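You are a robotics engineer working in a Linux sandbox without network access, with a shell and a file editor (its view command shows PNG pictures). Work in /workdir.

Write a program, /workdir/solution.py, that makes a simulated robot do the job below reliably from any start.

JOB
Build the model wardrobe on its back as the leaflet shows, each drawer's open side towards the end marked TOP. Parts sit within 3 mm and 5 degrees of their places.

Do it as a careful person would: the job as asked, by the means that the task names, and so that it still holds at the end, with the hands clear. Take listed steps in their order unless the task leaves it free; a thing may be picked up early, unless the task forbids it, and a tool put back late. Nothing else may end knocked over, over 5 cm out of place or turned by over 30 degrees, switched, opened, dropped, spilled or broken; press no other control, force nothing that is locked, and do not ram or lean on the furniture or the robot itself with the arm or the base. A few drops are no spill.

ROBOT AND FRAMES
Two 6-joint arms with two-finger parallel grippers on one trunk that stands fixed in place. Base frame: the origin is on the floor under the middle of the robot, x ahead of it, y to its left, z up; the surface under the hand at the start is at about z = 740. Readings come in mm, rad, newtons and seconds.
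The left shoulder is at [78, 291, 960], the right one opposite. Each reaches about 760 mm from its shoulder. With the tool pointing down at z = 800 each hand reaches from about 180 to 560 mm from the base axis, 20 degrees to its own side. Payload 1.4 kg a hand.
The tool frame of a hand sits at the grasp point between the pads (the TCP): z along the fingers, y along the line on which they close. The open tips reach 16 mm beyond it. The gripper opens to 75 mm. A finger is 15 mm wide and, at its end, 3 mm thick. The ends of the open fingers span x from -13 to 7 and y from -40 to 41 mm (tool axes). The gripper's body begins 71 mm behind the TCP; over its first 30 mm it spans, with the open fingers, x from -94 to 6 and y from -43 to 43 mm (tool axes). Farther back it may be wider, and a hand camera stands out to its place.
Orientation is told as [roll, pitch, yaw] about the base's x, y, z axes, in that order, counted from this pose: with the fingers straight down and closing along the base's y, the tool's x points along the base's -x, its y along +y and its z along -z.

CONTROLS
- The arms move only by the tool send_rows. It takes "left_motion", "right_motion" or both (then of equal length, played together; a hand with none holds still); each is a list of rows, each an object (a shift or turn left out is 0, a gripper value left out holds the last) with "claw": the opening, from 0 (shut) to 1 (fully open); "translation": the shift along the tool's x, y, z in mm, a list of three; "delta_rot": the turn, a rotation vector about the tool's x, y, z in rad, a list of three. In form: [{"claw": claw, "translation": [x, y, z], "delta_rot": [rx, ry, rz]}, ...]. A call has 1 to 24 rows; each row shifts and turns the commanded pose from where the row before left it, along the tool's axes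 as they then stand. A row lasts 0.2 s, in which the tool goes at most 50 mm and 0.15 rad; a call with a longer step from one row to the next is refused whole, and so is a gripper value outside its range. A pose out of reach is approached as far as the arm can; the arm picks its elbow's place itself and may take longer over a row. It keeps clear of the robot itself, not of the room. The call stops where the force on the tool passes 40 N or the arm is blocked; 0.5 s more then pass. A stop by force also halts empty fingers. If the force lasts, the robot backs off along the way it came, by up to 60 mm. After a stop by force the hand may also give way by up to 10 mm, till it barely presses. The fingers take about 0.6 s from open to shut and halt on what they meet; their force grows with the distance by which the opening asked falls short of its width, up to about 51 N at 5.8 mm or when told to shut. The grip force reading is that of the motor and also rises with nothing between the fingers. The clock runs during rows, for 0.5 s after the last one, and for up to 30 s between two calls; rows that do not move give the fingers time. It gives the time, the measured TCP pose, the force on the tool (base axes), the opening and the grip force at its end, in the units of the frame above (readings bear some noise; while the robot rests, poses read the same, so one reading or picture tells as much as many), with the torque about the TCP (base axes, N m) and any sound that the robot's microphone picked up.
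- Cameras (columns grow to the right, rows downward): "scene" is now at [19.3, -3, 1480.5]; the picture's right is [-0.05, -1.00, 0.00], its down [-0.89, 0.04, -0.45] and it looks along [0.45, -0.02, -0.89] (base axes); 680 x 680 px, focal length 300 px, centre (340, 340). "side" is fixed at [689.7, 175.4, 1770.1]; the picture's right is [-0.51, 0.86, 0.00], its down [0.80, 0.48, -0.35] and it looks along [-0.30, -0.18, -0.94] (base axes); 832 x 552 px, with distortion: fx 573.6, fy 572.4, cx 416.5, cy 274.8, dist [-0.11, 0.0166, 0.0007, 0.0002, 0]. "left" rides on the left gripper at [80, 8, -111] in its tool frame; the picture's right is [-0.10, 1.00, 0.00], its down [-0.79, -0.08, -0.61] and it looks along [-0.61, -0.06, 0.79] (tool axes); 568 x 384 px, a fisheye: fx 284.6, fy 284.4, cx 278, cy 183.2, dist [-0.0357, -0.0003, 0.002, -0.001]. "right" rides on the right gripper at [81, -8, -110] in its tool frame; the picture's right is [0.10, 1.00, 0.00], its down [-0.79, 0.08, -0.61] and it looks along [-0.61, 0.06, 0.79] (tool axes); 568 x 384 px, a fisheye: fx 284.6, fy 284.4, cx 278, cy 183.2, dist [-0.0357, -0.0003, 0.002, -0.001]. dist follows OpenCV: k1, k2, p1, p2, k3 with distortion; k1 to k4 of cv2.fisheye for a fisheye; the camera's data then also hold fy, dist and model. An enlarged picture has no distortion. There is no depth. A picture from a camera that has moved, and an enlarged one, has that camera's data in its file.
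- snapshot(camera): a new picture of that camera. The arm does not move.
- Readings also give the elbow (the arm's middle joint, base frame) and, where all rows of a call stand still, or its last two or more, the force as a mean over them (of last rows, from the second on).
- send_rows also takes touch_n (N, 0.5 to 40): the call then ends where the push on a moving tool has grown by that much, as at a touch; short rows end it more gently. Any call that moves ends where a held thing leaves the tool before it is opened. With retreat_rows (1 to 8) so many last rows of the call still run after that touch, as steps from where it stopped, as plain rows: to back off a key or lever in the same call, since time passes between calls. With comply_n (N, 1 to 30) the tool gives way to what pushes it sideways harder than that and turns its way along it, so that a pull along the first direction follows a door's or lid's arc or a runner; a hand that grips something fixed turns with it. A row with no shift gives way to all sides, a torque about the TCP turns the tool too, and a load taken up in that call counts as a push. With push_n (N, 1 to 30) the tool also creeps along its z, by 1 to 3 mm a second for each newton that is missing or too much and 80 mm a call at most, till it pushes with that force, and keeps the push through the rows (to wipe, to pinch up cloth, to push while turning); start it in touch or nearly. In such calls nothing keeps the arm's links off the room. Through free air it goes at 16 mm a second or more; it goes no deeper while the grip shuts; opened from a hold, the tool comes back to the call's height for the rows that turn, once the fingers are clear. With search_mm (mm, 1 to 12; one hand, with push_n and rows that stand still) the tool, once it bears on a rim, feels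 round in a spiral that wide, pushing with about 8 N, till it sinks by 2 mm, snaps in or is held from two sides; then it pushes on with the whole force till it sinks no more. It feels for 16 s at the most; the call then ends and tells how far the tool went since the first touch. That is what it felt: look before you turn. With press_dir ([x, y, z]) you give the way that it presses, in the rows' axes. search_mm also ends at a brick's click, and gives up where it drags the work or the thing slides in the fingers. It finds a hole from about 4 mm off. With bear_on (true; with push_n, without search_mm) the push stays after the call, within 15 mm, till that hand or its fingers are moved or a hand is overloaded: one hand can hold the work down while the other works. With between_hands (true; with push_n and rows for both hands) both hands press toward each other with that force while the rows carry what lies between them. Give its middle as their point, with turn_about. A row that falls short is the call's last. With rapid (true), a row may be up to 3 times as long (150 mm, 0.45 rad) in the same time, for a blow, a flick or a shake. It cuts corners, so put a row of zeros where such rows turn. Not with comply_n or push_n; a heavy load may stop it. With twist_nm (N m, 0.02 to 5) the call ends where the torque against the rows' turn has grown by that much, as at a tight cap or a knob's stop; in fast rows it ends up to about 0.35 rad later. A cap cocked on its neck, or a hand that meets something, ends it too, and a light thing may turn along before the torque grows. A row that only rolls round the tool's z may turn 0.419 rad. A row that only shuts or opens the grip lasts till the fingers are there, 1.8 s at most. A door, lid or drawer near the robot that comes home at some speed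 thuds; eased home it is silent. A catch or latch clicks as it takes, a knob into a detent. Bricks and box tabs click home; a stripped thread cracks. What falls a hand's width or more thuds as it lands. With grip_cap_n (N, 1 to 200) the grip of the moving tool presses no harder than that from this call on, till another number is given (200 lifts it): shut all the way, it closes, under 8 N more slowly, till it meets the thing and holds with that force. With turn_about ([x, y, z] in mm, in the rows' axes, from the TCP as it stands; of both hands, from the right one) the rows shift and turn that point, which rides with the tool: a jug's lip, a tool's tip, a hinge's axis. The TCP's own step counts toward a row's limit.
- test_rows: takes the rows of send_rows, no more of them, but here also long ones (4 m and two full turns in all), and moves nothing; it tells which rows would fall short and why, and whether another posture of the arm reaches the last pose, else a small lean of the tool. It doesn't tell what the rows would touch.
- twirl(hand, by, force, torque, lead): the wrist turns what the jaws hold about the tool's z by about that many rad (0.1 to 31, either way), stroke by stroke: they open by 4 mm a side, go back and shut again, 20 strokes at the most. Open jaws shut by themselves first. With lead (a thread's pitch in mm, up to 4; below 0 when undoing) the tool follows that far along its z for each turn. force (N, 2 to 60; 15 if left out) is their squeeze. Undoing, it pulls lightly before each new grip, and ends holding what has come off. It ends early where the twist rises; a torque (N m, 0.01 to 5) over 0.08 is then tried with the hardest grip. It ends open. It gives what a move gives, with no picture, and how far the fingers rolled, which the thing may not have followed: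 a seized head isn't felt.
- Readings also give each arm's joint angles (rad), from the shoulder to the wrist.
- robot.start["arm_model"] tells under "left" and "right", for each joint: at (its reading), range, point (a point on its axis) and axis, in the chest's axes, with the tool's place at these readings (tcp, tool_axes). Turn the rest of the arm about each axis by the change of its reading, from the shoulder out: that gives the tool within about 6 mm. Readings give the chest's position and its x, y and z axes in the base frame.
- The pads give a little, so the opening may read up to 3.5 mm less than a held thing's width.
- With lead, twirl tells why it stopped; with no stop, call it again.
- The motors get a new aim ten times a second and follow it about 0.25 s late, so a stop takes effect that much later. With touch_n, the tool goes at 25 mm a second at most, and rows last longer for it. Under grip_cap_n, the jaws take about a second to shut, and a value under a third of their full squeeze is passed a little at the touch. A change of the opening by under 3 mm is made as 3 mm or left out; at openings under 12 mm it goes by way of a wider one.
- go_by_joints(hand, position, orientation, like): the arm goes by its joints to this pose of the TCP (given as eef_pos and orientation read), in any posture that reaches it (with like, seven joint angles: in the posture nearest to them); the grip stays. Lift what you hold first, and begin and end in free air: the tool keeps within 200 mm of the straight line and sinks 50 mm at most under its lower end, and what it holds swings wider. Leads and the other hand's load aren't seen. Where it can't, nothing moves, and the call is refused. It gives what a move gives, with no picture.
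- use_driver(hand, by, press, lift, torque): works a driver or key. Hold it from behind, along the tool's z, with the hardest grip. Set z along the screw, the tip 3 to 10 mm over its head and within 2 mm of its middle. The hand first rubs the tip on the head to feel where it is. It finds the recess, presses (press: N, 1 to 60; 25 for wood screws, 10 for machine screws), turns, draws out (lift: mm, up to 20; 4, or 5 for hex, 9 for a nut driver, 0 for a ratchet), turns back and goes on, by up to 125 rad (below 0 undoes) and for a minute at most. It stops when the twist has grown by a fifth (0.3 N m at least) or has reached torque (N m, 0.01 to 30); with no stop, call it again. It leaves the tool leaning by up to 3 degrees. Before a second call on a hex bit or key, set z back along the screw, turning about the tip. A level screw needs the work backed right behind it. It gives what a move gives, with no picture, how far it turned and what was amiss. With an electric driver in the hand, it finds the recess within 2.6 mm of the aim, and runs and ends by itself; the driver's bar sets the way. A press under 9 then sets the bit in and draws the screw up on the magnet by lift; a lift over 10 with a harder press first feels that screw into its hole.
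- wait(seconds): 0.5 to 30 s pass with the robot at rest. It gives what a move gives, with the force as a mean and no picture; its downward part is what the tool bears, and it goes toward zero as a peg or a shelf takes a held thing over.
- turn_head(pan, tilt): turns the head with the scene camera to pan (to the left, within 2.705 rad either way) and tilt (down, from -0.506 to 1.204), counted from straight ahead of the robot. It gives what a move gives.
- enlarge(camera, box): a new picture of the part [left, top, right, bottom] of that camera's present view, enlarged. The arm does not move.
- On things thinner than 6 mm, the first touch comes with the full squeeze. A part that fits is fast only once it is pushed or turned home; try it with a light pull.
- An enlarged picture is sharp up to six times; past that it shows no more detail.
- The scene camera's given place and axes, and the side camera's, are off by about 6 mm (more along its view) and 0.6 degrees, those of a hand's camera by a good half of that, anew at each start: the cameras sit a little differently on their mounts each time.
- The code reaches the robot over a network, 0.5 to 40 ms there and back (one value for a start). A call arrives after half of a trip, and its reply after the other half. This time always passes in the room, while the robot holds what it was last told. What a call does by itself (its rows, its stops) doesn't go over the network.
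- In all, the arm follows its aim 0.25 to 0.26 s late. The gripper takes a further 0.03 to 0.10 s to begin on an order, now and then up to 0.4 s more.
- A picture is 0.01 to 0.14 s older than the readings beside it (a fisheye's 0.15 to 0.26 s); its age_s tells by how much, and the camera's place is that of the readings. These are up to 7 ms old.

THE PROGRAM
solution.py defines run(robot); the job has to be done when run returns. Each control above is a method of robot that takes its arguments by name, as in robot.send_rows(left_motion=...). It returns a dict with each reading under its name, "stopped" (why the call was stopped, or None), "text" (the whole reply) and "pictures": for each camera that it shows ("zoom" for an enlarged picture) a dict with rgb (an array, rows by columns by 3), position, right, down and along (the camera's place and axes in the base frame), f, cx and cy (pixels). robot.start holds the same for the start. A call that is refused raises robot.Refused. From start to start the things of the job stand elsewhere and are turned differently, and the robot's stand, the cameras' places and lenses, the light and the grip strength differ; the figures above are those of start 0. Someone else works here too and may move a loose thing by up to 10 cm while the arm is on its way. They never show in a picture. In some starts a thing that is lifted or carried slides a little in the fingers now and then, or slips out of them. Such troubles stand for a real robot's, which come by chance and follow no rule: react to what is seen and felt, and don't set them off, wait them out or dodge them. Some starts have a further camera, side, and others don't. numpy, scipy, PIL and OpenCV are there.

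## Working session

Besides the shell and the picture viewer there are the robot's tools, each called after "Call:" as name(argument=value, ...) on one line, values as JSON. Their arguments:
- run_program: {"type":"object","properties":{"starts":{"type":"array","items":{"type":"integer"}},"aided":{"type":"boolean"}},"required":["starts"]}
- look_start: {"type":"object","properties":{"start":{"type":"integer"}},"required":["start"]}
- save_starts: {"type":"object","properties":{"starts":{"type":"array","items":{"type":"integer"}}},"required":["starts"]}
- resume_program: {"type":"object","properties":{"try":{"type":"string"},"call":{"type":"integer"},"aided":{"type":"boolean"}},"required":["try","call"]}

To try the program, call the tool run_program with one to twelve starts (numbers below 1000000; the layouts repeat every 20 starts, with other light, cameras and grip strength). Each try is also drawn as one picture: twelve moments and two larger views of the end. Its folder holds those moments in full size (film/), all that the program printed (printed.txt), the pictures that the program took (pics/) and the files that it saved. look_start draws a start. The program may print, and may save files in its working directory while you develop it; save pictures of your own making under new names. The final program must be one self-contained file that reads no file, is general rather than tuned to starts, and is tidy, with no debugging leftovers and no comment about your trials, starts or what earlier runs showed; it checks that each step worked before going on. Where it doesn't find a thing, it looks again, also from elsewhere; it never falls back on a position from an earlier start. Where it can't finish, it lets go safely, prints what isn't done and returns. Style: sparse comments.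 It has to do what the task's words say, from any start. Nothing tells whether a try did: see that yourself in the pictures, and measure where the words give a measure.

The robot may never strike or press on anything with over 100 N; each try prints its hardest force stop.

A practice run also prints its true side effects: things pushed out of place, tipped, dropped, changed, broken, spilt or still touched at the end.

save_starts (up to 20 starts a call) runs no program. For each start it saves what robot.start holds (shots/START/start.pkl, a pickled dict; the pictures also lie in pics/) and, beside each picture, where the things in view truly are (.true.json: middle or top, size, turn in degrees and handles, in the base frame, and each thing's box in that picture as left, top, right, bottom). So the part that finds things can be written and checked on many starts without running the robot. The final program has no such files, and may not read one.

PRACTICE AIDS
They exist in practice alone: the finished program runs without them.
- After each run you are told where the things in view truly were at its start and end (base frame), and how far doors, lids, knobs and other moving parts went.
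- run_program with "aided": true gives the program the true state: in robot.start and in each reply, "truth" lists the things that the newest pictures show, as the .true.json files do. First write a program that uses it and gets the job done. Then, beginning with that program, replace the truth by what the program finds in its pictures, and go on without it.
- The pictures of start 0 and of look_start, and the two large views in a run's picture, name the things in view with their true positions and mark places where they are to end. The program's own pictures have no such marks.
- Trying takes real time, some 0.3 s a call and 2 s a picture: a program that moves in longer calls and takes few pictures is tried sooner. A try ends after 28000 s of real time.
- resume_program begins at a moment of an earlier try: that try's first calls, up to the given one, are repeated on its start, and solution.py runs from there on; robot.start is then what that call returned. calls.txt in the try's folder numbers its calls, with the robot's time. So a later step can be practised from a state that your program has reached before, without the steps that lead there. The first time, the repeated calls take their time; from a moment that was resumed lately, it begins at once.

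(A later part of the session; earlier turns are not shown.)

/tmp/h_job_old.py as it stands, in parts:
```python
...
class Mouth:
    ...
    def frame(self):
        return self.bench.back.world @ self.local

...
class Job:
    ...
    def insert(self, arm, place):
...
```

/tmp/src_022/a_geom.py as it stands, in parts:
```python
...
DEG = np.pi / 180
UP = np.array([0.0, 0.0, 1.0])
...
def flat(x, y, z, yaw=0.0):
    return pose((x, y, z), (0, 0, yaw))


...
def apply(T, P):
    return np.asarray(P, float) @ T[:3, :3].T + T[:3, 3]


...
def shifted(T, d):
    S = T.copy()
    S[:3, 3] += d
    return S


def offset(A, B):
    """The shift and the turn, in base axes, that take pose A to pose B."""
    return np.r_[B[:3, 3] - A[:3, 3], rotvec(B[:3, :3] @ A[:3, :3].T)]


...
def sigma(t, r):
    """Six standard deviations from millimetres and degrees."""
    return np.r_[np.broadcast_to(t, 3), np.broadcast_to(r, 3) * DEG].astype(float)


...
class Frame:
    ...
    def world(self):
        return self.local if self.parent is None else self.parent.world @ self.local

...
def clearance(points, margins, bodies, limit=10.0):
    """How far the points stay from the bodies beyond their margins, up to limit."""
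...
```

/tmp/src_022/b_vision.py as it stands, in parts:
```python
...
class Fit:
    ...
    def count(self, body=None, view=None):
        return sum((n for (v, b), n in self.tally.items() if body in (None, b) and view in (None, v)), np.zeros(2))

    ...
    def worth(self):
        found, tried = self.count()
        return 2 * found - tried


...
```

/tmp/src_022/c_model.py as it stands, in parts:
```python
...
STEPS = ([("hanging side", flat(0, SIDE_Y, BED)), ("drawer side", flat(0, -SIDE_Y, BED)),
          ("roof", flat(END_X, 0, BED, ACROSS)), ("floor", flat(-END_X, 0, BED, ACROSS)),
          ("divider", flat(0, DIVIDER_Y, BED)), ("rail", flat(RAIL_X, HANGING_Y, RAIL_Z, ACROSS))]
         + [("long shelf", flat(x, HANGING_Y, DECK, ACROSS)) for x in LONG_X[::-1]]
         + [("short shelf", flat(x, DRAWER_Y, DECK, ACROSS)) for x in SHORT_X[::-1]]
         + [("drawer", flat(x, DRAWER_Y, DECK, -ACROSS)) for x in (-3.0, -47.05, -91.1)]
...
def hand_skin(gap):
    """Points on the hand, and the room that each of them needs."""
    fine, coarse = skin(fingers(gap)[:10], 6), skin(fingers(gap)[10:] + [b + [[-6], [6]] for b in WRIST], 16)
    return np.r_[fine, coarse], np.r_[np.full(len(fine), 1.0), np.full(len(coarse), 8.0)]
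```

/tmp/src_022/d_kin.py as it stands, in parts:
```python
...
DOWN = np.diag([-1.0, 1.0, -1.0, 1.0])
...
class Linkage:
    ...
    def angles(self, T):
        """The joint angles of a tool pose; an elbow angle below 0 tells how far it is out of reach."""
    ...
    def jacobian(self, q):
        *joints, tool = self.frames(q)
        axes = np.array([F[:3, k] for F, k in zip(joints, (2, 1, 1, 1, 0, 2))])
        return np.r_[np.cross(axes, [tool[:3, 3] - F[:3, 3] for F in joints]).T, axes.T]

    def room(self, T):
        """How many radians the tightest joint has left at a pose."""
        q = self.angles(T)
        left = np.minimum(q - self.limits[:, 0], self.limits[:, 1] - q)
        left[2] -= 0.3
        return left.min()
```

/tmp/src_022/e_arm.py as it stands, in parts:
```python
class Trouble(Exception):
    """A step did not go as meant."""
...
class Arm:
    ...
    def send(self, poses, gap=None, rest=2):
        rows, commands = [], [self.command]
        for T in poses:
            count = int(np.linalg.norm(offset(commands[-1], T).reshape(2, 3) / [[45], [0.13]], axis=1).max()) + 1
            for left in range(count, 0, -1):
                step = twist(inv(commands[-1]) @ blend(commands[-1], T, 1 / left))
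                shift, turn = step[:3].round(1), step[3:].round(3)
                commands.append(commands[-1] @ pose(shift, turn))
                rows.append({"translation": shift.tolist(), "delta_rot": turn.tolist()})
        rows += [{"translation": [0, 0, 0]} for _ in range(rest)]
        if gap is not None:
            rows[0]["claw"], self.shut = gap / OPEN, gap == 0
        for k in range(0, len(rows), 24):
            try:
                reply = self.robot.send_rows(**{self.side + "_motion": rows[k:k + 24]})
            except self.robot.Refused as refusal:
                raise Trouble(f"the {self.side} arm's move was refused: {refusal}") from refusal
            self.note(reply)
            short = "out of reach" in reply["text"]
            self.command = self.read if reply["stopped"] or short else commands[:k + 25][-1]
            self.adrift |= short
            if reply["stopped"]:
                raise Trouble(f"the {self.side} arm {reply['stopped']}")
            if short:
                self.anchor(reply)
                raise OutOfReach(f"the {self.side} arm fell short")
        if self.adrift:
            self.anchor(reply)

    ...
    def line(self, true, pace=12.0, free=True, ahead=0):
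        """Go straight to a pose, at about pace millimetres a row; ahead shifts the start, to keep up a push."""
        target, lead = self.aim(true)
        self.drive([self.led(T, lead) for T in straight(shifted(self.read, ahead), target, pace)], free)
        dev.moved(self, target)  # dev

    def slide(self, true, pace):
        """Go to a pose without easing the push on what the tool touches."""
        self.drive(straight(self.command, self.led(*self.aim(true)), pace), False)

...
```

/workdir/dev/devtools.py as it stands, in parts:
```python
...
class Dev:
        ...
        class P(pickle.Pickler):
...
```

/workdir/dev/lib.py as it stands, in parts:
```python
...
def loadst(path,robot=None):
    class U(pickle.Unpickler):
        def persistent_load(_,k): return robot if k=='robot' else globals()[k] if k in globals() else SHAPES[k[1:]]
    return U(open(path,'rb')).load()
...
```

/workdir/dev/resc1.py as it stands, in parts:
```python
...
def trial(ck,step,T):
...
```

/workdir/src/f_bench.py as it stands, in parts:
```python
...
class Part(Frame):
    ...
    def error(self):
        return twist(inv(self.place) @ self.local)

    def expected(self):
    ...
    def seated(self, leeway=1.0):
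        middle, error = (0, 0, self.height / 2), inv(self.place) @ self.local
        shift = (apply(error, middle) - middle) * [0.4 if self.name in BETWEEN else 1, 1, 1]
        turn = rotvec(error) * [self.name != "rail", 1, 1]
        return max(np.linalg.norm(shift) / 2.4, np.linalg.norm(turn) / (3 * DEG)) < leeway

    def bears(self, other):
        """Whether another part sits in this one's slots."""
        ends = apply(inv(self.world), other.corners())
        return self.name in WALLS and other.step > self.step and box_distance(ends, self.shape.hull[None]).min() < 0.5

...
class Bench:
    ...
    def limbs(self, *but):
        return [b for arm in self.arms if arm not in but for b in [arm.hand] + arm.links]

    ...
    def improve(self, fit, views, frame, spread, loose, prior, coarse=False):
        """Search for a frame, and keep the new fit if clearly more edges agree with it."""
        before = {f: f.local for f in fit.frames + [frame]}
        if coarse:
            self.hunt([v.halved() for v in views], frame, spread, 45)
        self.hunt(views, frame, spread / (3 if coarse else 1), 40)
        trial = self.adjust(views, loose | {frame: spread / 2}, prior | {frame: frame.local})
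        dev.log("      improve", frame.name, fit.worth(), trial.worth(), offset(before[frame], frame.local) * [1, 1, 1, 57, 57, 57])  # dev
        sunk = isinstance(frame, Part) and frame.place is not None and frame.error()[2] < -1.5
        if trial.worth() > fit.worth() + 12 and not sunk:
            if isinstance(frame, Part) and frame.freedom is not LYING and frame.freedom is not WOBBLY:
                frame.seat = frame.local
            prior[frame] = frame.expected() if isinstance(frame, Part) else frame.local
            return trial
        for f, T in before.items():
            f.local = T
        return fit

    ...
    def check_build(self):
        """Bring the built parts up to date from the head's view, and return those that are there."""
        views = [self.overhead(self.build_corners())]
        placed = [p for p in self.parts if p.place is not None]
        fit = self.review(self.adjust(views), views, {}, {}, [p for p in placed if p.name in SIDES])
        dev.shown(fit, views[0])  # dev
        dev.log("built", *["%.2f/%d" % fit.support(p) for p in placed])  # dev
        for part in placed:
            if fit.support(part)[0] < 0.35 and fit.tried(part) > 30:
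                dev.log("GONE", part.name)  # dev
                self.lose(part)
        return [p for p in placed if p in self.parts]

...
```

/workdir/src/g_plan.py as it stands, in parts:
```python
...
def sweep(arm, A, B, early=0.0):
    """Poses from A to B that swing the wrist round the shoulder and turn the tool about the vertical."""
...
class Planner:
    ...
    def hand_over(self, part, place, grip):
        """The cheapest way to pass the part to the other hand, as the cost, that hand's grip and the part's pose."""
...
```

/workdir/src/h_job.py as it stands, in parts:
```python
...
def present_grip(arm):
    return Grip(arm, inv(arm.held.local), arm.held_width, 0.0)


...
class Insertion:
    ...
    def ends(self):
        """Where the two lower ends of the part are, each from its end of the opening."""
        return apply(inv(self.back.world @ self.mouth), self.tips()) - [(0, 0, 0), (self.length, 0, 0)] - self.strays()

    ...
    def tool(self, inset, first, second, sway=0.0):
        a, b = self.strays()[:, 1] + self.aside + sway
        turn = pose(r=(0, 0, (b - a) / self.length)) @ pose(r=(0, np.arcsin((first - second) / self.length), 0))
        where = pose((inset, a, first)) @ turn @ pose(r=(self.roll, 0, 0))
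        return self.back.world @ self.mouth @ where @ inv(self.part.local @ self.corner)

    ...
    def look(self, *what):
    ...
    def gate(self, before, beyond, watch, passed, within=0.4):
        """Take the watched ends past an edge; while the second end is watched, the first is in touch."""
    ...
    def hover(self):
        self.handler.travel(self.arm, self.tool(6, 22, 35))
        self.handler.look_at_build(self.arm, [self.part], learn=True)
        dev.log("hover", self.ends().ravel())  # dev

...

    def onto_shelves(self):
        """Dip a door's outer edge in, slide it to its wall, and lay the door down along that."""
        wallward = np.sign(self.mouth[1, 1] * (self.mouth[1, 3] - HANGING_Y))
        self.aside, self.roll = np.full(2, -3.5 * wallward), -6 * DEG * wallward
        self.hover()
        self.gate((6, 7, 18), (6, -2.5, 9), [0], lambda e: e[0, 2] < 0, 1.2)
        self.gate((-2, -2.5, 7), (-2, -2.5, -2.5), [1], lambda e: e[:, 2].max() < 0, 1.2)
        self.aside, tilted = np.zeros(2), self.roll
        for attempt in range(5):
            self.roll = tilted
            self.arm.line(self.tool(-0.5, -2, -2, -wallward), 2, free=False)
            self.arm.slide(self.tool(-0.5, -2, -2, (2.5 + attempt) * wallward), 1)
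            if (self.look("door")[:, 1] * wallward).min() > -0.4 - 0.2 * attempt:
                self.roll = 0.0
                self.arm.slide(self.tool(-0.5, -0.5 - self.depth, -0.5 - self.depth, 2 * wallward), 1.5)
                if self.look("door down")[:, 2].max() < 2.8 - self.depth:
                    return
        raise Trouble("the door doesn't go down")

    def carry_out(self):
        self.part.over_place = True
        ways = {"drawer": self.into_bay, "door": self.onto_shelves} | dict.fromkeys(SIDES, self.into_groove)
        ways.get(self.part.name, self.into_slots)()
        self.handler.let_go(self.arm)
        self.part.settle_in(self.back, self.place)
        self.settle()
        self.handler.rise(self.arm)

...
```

```bash
cd /workdir; awk '$1>=996 && $1<=1020' runs/023_start13/log.txt | grep -v "obs top\|improve" | cut -c1-170; cat > /tmp/t1.py <<'E'
import sys; sys.path.insert(0,'/workdir/dev')
from lib import *
job=loadst('/workdir/runs/023_start13/ck1019.pkl'); a=job.bench.arms[1]
print(a.linkage.limits.T, a.linkage.upper,a.linkage.fore,a.linkage.drop,a.linkage.wrist,a.linkage.base,a.linkage.step)
print('true',a.linkage.angles(a.hand.local),'read',a.linkage.angles(a.read)); print(a.hand.local); print(a.held.world)
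E
python3 /tmp/t1.py; awk '$1>=104 && $1<=158' runs/023_start12/log.txt | grep -v "improve" | cut -c1-170
```

```text
 996 1812 218 flips drawer [79, 177, 127, 105]
 996 1813 219 flips drawer [66, 181, 167, 105]
 996 1813 219 flips drawer [67, 180, 137, 106]
 996 1814 220 flips drawer [31, 178, 152, 105]
 996 1814 220 identify drawer 1.00/89 0.98/53 [ 432.1  -140.7   769.1     1.39  109.53 -125.37]
 998 1820 221 built 1.00/99 1.00/125 0.99/110 1.00/97 0.98/177 1.00/62 1.00/63 1.00/66 0.84/56 0.89/141 1.00/109
 999 1821 221 CHECKPOINT [12  0]
 999 1822 222 PLAN drawer right 18.67 [-0.   -3.63 76.81] [ 0.    0.5  -0.87] [ 1. -0.  0.]
1004 1829 223 pick drawer 37.72 [  0.99 218.  ] [  8.54   4.33 -70.57   1.38   0.65   0.92]
1008 1832 224 pick drawer 0 [  0.96 159.  ] [  5.9    1.83 -35.37   0.19   0.02  -0.03]
1011 1835 224 pick drawer 0 [  0.97 137.  ] [-0.42  0.56 -0.9   0.33  0.52 -0.25]
1013 1837 224 gripped 31.0
1017 1841 225 lifted [  0.88 157.  ] [ 0.09 -0.26  1.08 -0.58 -0.37 -0.31]
1019 1848 227 ANCHOR False [ 2.3   0.    0.3   0.   -0.01 -0.  ] ['right hand out of reach, approached as far as the arm can: row 22 (row 22: joint 4 at its end (1 is at 
1019 1848 227 TROUBLE the right arm fell short
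1019 1848 227 CHECKPOINT [12  1]
[[-2.58 -3.11  0.   -2.87 -1.54 -2.06]
 [ 3.02  0.49  2.81  0.21  1.54  2.06]] 263.9563032018747 252.22160890772227 74.06745830276468 [ -43.96   -0.   -166.29] [  60.1 -299.9  959.9] 20.0124960961895
true [ 0.31 -0.76  0.87  0.16 -0.05 -0.02] read [ 0.32 -0.73  0.82  0.18 -0.06  0.  ]
[[  -0.92   -0.3    -0.24  401.12]
 [  -0.28    0.95   -0.13 -200.11]
 [   0.26   -0.06   -0.96  894.47]
 [   0.      0.      0.      1.  ]]
[[  -0.31   -0.92   -0.26  417.47]
 [   0.95   -0.31   -0.04 -198.76]
 [  -0.05   -0.26    0.96  818.41]
 [   0.      0.      0.      1.  ]]
 104  266  52 flips hanging side [101, 8, 90, 15]
 104  266  52 flips hanging side [101, 8, 92, 15]
 104  267  53 flips hanging side [100, 9, 90, 14]
 104  267  53 flips hanging side [101, 8, 92, 15]
 104  267  53 identify hanging side 1.00/60 0.89/40 [383.71  29.55 759.71   4.45 124.94 125.3 ]
 107  277  53 built
 108  278  53 CHECKPOINT [0 0]
 108  283  59 PLAN hanging side right 11.05 [-24.73  13.8   33.95] [-0.34 -0.94  0.  ] [0. 0. 1.]
 111  293  59 mount right [ 0.88 70.  ] [ 1.97  1.35  2.76  0.   -0.   -0.  ]
 113  296  59    obs top 0.93/702 own 0.96/791  dh [ 1.2 -3.  -1.2 -4.4  0.2 -0.1]  motor [ 2.  -0.2  2.5 -0.3 -0.5  0.1]
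 116  303  60    obs top 0.92/679 own 0.95/699  dh [ 0.4 -0.   0.6 -0.5 -0.1 -0.2]  motor [ 2.  -0.2  2.5 -0.3 -0.5  0.1]
 119  311  60    obs top 0.93/733 own 0.97/563  dh [-0.9  1.7 -1.3 -0.3 -0.   0.3]  motor [ 2.  -0.2  2.5 -0.3 -0.5  0.1]
 122  318  61    obs top 0.92/834 own 0.94/742  dh [-0.4 -1.6 -0.6 -0.3 -0.1  0.1]  motor [ 2.  -0.2  2.5 -0.3 -0.5  0.1]
 122  318  61 pick hanging side 14.64 [  1. 232.] [ -0.42   0.51 -50.08  -1.07   0.37   0.56]
 122  318  61 flips hanging side [233, 51, 227, 68]
 126  324  62    obs top 0.93/811 own 0.91/668  dh [ 0.   0.8 -0.3 -0.1 -0.   0. ]  motor [-0.7 -0.7 -0.1  0.2  0.1 -0.2]
 126  324  62 pick hanging side 0 [  0.99 274.  ] [  0.44  -0.12 -13.88  -0.04   0.04   0.23]
 126  325  62 flips hanging side [277, 34, 273, 39]
 129  328  62    obs top 0.93/791 own 0.93/600  dh [ 0.1  0.4 -0.1 -0.2  0.1  0. ]  motor [-0.6  0.  -0.6 -0.2  0.3 -0. ]
 129  328  62 pick hanging side 0 [  0.99 280.  ] [ 0.57 -0.38  0.29  0.11 -0.42 -0.01]
 131  332  62 gripped 67.3
 135  339  63    obs top 0.96/823 own 0.94/782 held 0.97/261 dh [-1.2 -0.4 -1.5 -0.1  0.1  0.1] [-0.4  0.7 -0.4  0.   0.5 -0. ] motor [-1.  -1.4 -6.3 -0.5  0.5 -0.1]
 135  339  63 lifted [  0.97 261.  ] [ 1.1  -0.2   0.4  -0.14 -0.1  -0.51]
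 135  339  63 PASS 2.36 [24.    0.   55.9   0.    3.14  0.  ] [301.59 -27.29 893.93  -0.09  -1.04  -2.44]
 138  348  64    obs top 0.91/757 own 0.97/299 held 0.93/372 dh [-0.3 -0.4 -1.7 -0.5  0.4  0.1] [-0.1 -0.2 -0.  -0.2  0.  -0.1] motor [-1.  -1.4 -6.3 -0.5  0.5 -0.1]
 143  362  65    obs top 0.92/610 own 0.94/364  dh [-1.9  3.6 -3.7  0.2  0.8  0.1]  motor [-1.  -1.4 -6.3 -0.5  0.5 -0.1]
 143  362  65 pick hanging side 36.0 [  0.87 333.  ] [  7.17 -49.55 -39.84  -0.8   -1.06  -0.91]
 143  363  65 flips hanging side [292, 158, 325, 150]
 145  366  65 TROUBLE the hanging side lies another way round
 145  366  65 CHECKPOINT [0 1]
 153  385  66 built
 154  386  66 CHECKPOINT [0 0]
 154  387  66 PASS 7.29 [-49.02   0.    57.33   0.     2.79   0.  ] [416.07 -92.3  932.44   1.64  -0.82  -1.54]
 157  396  67    obs top 0.97/711 own 0.97/486 held 0.98/394 dh [ 0.5 -2.4 -0.3 -0.3  0.1 -0.4] [-0.1 -0.1 -0.  -0.2 -0.   0.1] motor [-0.1 -0.5  1.1 -0.3  0.  -0.2]
 157  398  69 TROUBLE there is no clear way for the hand
 157  398  69 CHECKPOINT [0 1]
```

```bash
cd /workdir; python3 - <<'E'
def sub(p,old,new):
    s=open(p).read(); assert s.count(old)==1,(p,old,s.count(old)); open(p,'w').write(s.replace(old,new))
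H='src/h_job.py'; B='src/f_bench.py'; K='src/d_kin.py'; A='src/e_arm.py'
s=open(H).read()
a=s.index("    def onto_shelves(self):"); b=s.index("    def carry_out(self):")
s=s[:a]+'''    def onto_shelves(self):
        """Dip the door's edge in, slide it toward the divider till it touches, and lay the door down."""
        inward = -np.sign(self.mouth[1, 1])
        self.aside, self.roll = np.full(2, -3.5 * inward), -12 * DEG * inward
        self.hover()
        self.gate((6, 10, 20), (6, -1, 12), [0], lambda e: e[0, 2] < 2.5, 1.2)
        self.gate((-2, 0, 10), (-2, -1, -1), [1], lambda e: e[:, 2].max() < 2, 1.2)
        self.aside, tilted = np.zeros(2), self.roll
        for attempt in range(5):
            self.roll = tilted
            self.arm.line(self.tool(-0.5, -0.5, -0.5, -2 * inward), 2, free=False)
            self.arm.slide(self.tool(-0.5, -1, -1, (3 + attempt) * inward), 1)
            if (self.look("door")[:, 1] * inward).min() > -0.2 * attempt:
                self.roll = 0.0
                self.arm.slide(self.tool(-0.5, -0.5 - self.depth, -0.5 - self.depth, 2 * inward), 2)
                if self.look("door down")[:, 2].max() < 2.8 - self.depth:
                    return
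        raise Trouble("the door doesn't go down")

'''+s[b:]
open(H,'w').write(s)
sub(B,"""        sunk = isinstance(frame, Part) and frame.place is not None and frame.error()[2] < -1.5
        if trial.worth() > fit.worth() + 12 and not sunk:""","""        if trial.worth() > fit.worth() + 12 and not (isinstance(frame, Part) and frame.inside_others()):""")
sub(B,"""    def bears(self, other):""","""    def inside_others(self):
        \"\"\"Whether a built part's pose would have it sunk into what bears it or what lies at its ends.\"\"\"
        x, _, z = np.zeros(3) if self.place is None else self.error()[:3]
        return z < -1.5 or (z < 2.5 and abs(x) > 2.5)

    def bears(self, other):""")
sub(B,"""        placed = [p for p in self.parts if p.place is not None]
        fit = self.review""","""        placed = [p for p in self.parts if p.place is not None]
        for part in placed:
            part.local = part.expected()
        fit = self.review""")
sub(B,"np.linalg.norm(shift) / 2.4,","np.linalg.norm(shift) / (2.8 if self.name == \"door\" else 2.4),")
sub(K,"""    def room(self, T):""","""    def admit(self, T):
        \"\"\"The nearest pose within the joints' limits; it gives in turn rather than in place.\"\"\"
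        q, weigh = self.angles(T), 1 / sigma(1, 1)
        low, high = self.limits[:, 0] + [0.03, 0.03, 0.15, 0.03, 0.03, 0.03], self.limits[:, 1] - 0.03
        if ((low <= q) & (q <= high)).all():
            return T
        for _ in range(5):
            q = np.clip(q, low, high)
            slopes = weigh[:, None] * self.jacobian(q) * ((low < q) & (q < high))
            q = q + np.linalg.lstsq(slopes, weigh * offset(self.tool(q), T), rcond=None)[0]
        return self.tool(np.clip(q, low, high))

    def room(self, T):""")
sub(A,"        for T in poses:\n            count","        for T in map(self.linkage.admit, poses):\n            count")
E
cat > /tmp/t1.py <<'E'
import sys; sys.path.insert(0,'/workdir/dev')
from lib import *
job=loadst('/workdir/runs/023_start13/ck1019.pkl'); a=job.bench.arms[1]; L=a.linkage
for d in (0,20,50,100):
    T=shifted(a.read,UP*d); S=L.admit(T); print(L.angles(T),offset(T,S)*[1,1,1,57,57,57])
for d in (100,150,200,300):
    T=flat(500+d,-300,850)@DOWN; S=L.admit(T); print(L.angles(T),offset(T,S)*[1,1,1,57,57,57])
job=loadst('/workdir/runs/023_start12/ck0157.pkl'); b=job.bench; P=job.planner
g=b.arms[1]; r=b.arms[0]; part=g.held
print('giver',g.hand.local[:3,3],g.hand.local[:3,2],g.hand.local[:3,0],'part',part.world[:3,3],part.world[:3,0],part.world[:3,2])
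plan=P.hand_over(part,STEPS[0][1],present_grip(g)); tool=part.world@plan[1].tool; print('recv',tool[:3,3],tool[:3,2],tool[:3,0])
goal=shifted(tool,part.world[:3,2]*63); pts,m=hand_skin(28)
for T in sweep(r,r.hand.local,goal)[-10:]:
    print(T[:3,3],[round(clearance(apply(T,pts),m,[o],30)) for o in [part]+b.limbs(r)])
E
python3 /tmp/t1.py
```

```text
[ 0.32 -0.73  0.82  0.18 -0.06  0.  ] [-0.04 -0.01 -0.03  0.08 -0.23  0.02]
[ 0.32 -0.74  0.75  0.26 -0.06  0.  ] [-0.4  -0.15 -0.45  0.93 -2.83  0.21]
[ 0.32 -0.73  0.62  0.38 -0.06  0.  ] [-3.51 -1.24 -2.62  2.14 -6.5   0.47]
[ 0.32 -0.6   0.16  0.7  -0.06  0.  ] [-13.76  -4.72  -9.8    4.04 -12.32   0.87]
[-0.    0.02 -0.51  0.49 -0.    0.  ] [ -3.87   0.    -1.18  -0.   -14.67   0.  ]
[-0.    0.26 -0.96  0.7  -0.    0.  ] [ -9.66   0.    -3.14  -0.   -24.59   0.  ]
[-0.    0.5  -1.44  0.93 -0.    0.  ] [-234.43 -138.72 -168.27  -72.97   57.57   62.23]
[-0.    1.02 -2.51  1.49 -0.    0.  ] [-391.02 -186.52 -206.74  -86.43    9.19   -0.31]
giver [ 385.07 -131.78  925.55] [-0.02  0.19 -0.98] [-0.06  0.98  0.19] part [416.59 -99.88 926.17] [ 0.06 -0.86 -0.51] [-1.   -0.07  0.  ]
recv [356.41 -61.96 951.29] [ 0.96 -0.23 -0.18] [0.28 0.83 0.48]
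[429.67 131.82 946.49] [-9, 30, 30, 30, 30]
[419.42 100.38 946.8 ] [-12, 30, 30, 30, 30]
[406.64  70.64 947.26] [-12, 30, 30, 30, 30]
[391.81  43.01 947.83] [-12, 30, 30, 30, 30]
[375.49  17.83 948.46] [-11, 28, 30, 30, 30]
[358.28  -4.67 949.12] [-9, 21, 30, 30, 30]
[340.84 -24.35 949.78] [-5, 30, 30, 30, 30]
[323.83 -41.18 950.4 ] [0, 30, 30, 30, 30]
[307.87 -55.21 950.96] [19, 30, 30, 30, 30]
[293.58 -66.53 951.45] [30, 30, 30, 30, 30]
```

```bash
cd /workdir; ls; wc src/*; cat dev/build.sh; cat dev/cfg.json; ls runs 2>/dev/null | tail -20
```

```text
dev
pics
runs
shots
solution.py
src
start0
   244   1005   8133 src/a_geom.py
   383   2600  21626 src/b_vision.py
   124    894   5847 src/c_model.py
    84    512   4020 src/d_kin.py
   259   1426  11985 src/e_arm.py
   404   2583  21257 src/f_bench.py
   285   2177  15618 src/g_plan.py
   651   3629  31852 src/h_job.py
  2434  14826 120338 total
#!/bin/bash
# usage: build.sh [extra files]
cd /workdir; cat src/*.py "$@" > solution.py; python3 -c "import ast;ast.parse(open('/workdir/solution.py').read())" && wc -l solution.py
{"upto":17,"limit":3300,"skip":1,"tag":"a","drops":[[0,5,7,9,12,15],[2,6,8,10,13,16],[5,6,9,11,14,15],[4,7,8,12,16]]}
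020_start29
020_start3
020_start4
022_start10
022_start6
022_start7
022_start8
023_start12
023_start13
023_start15
023_start17
```

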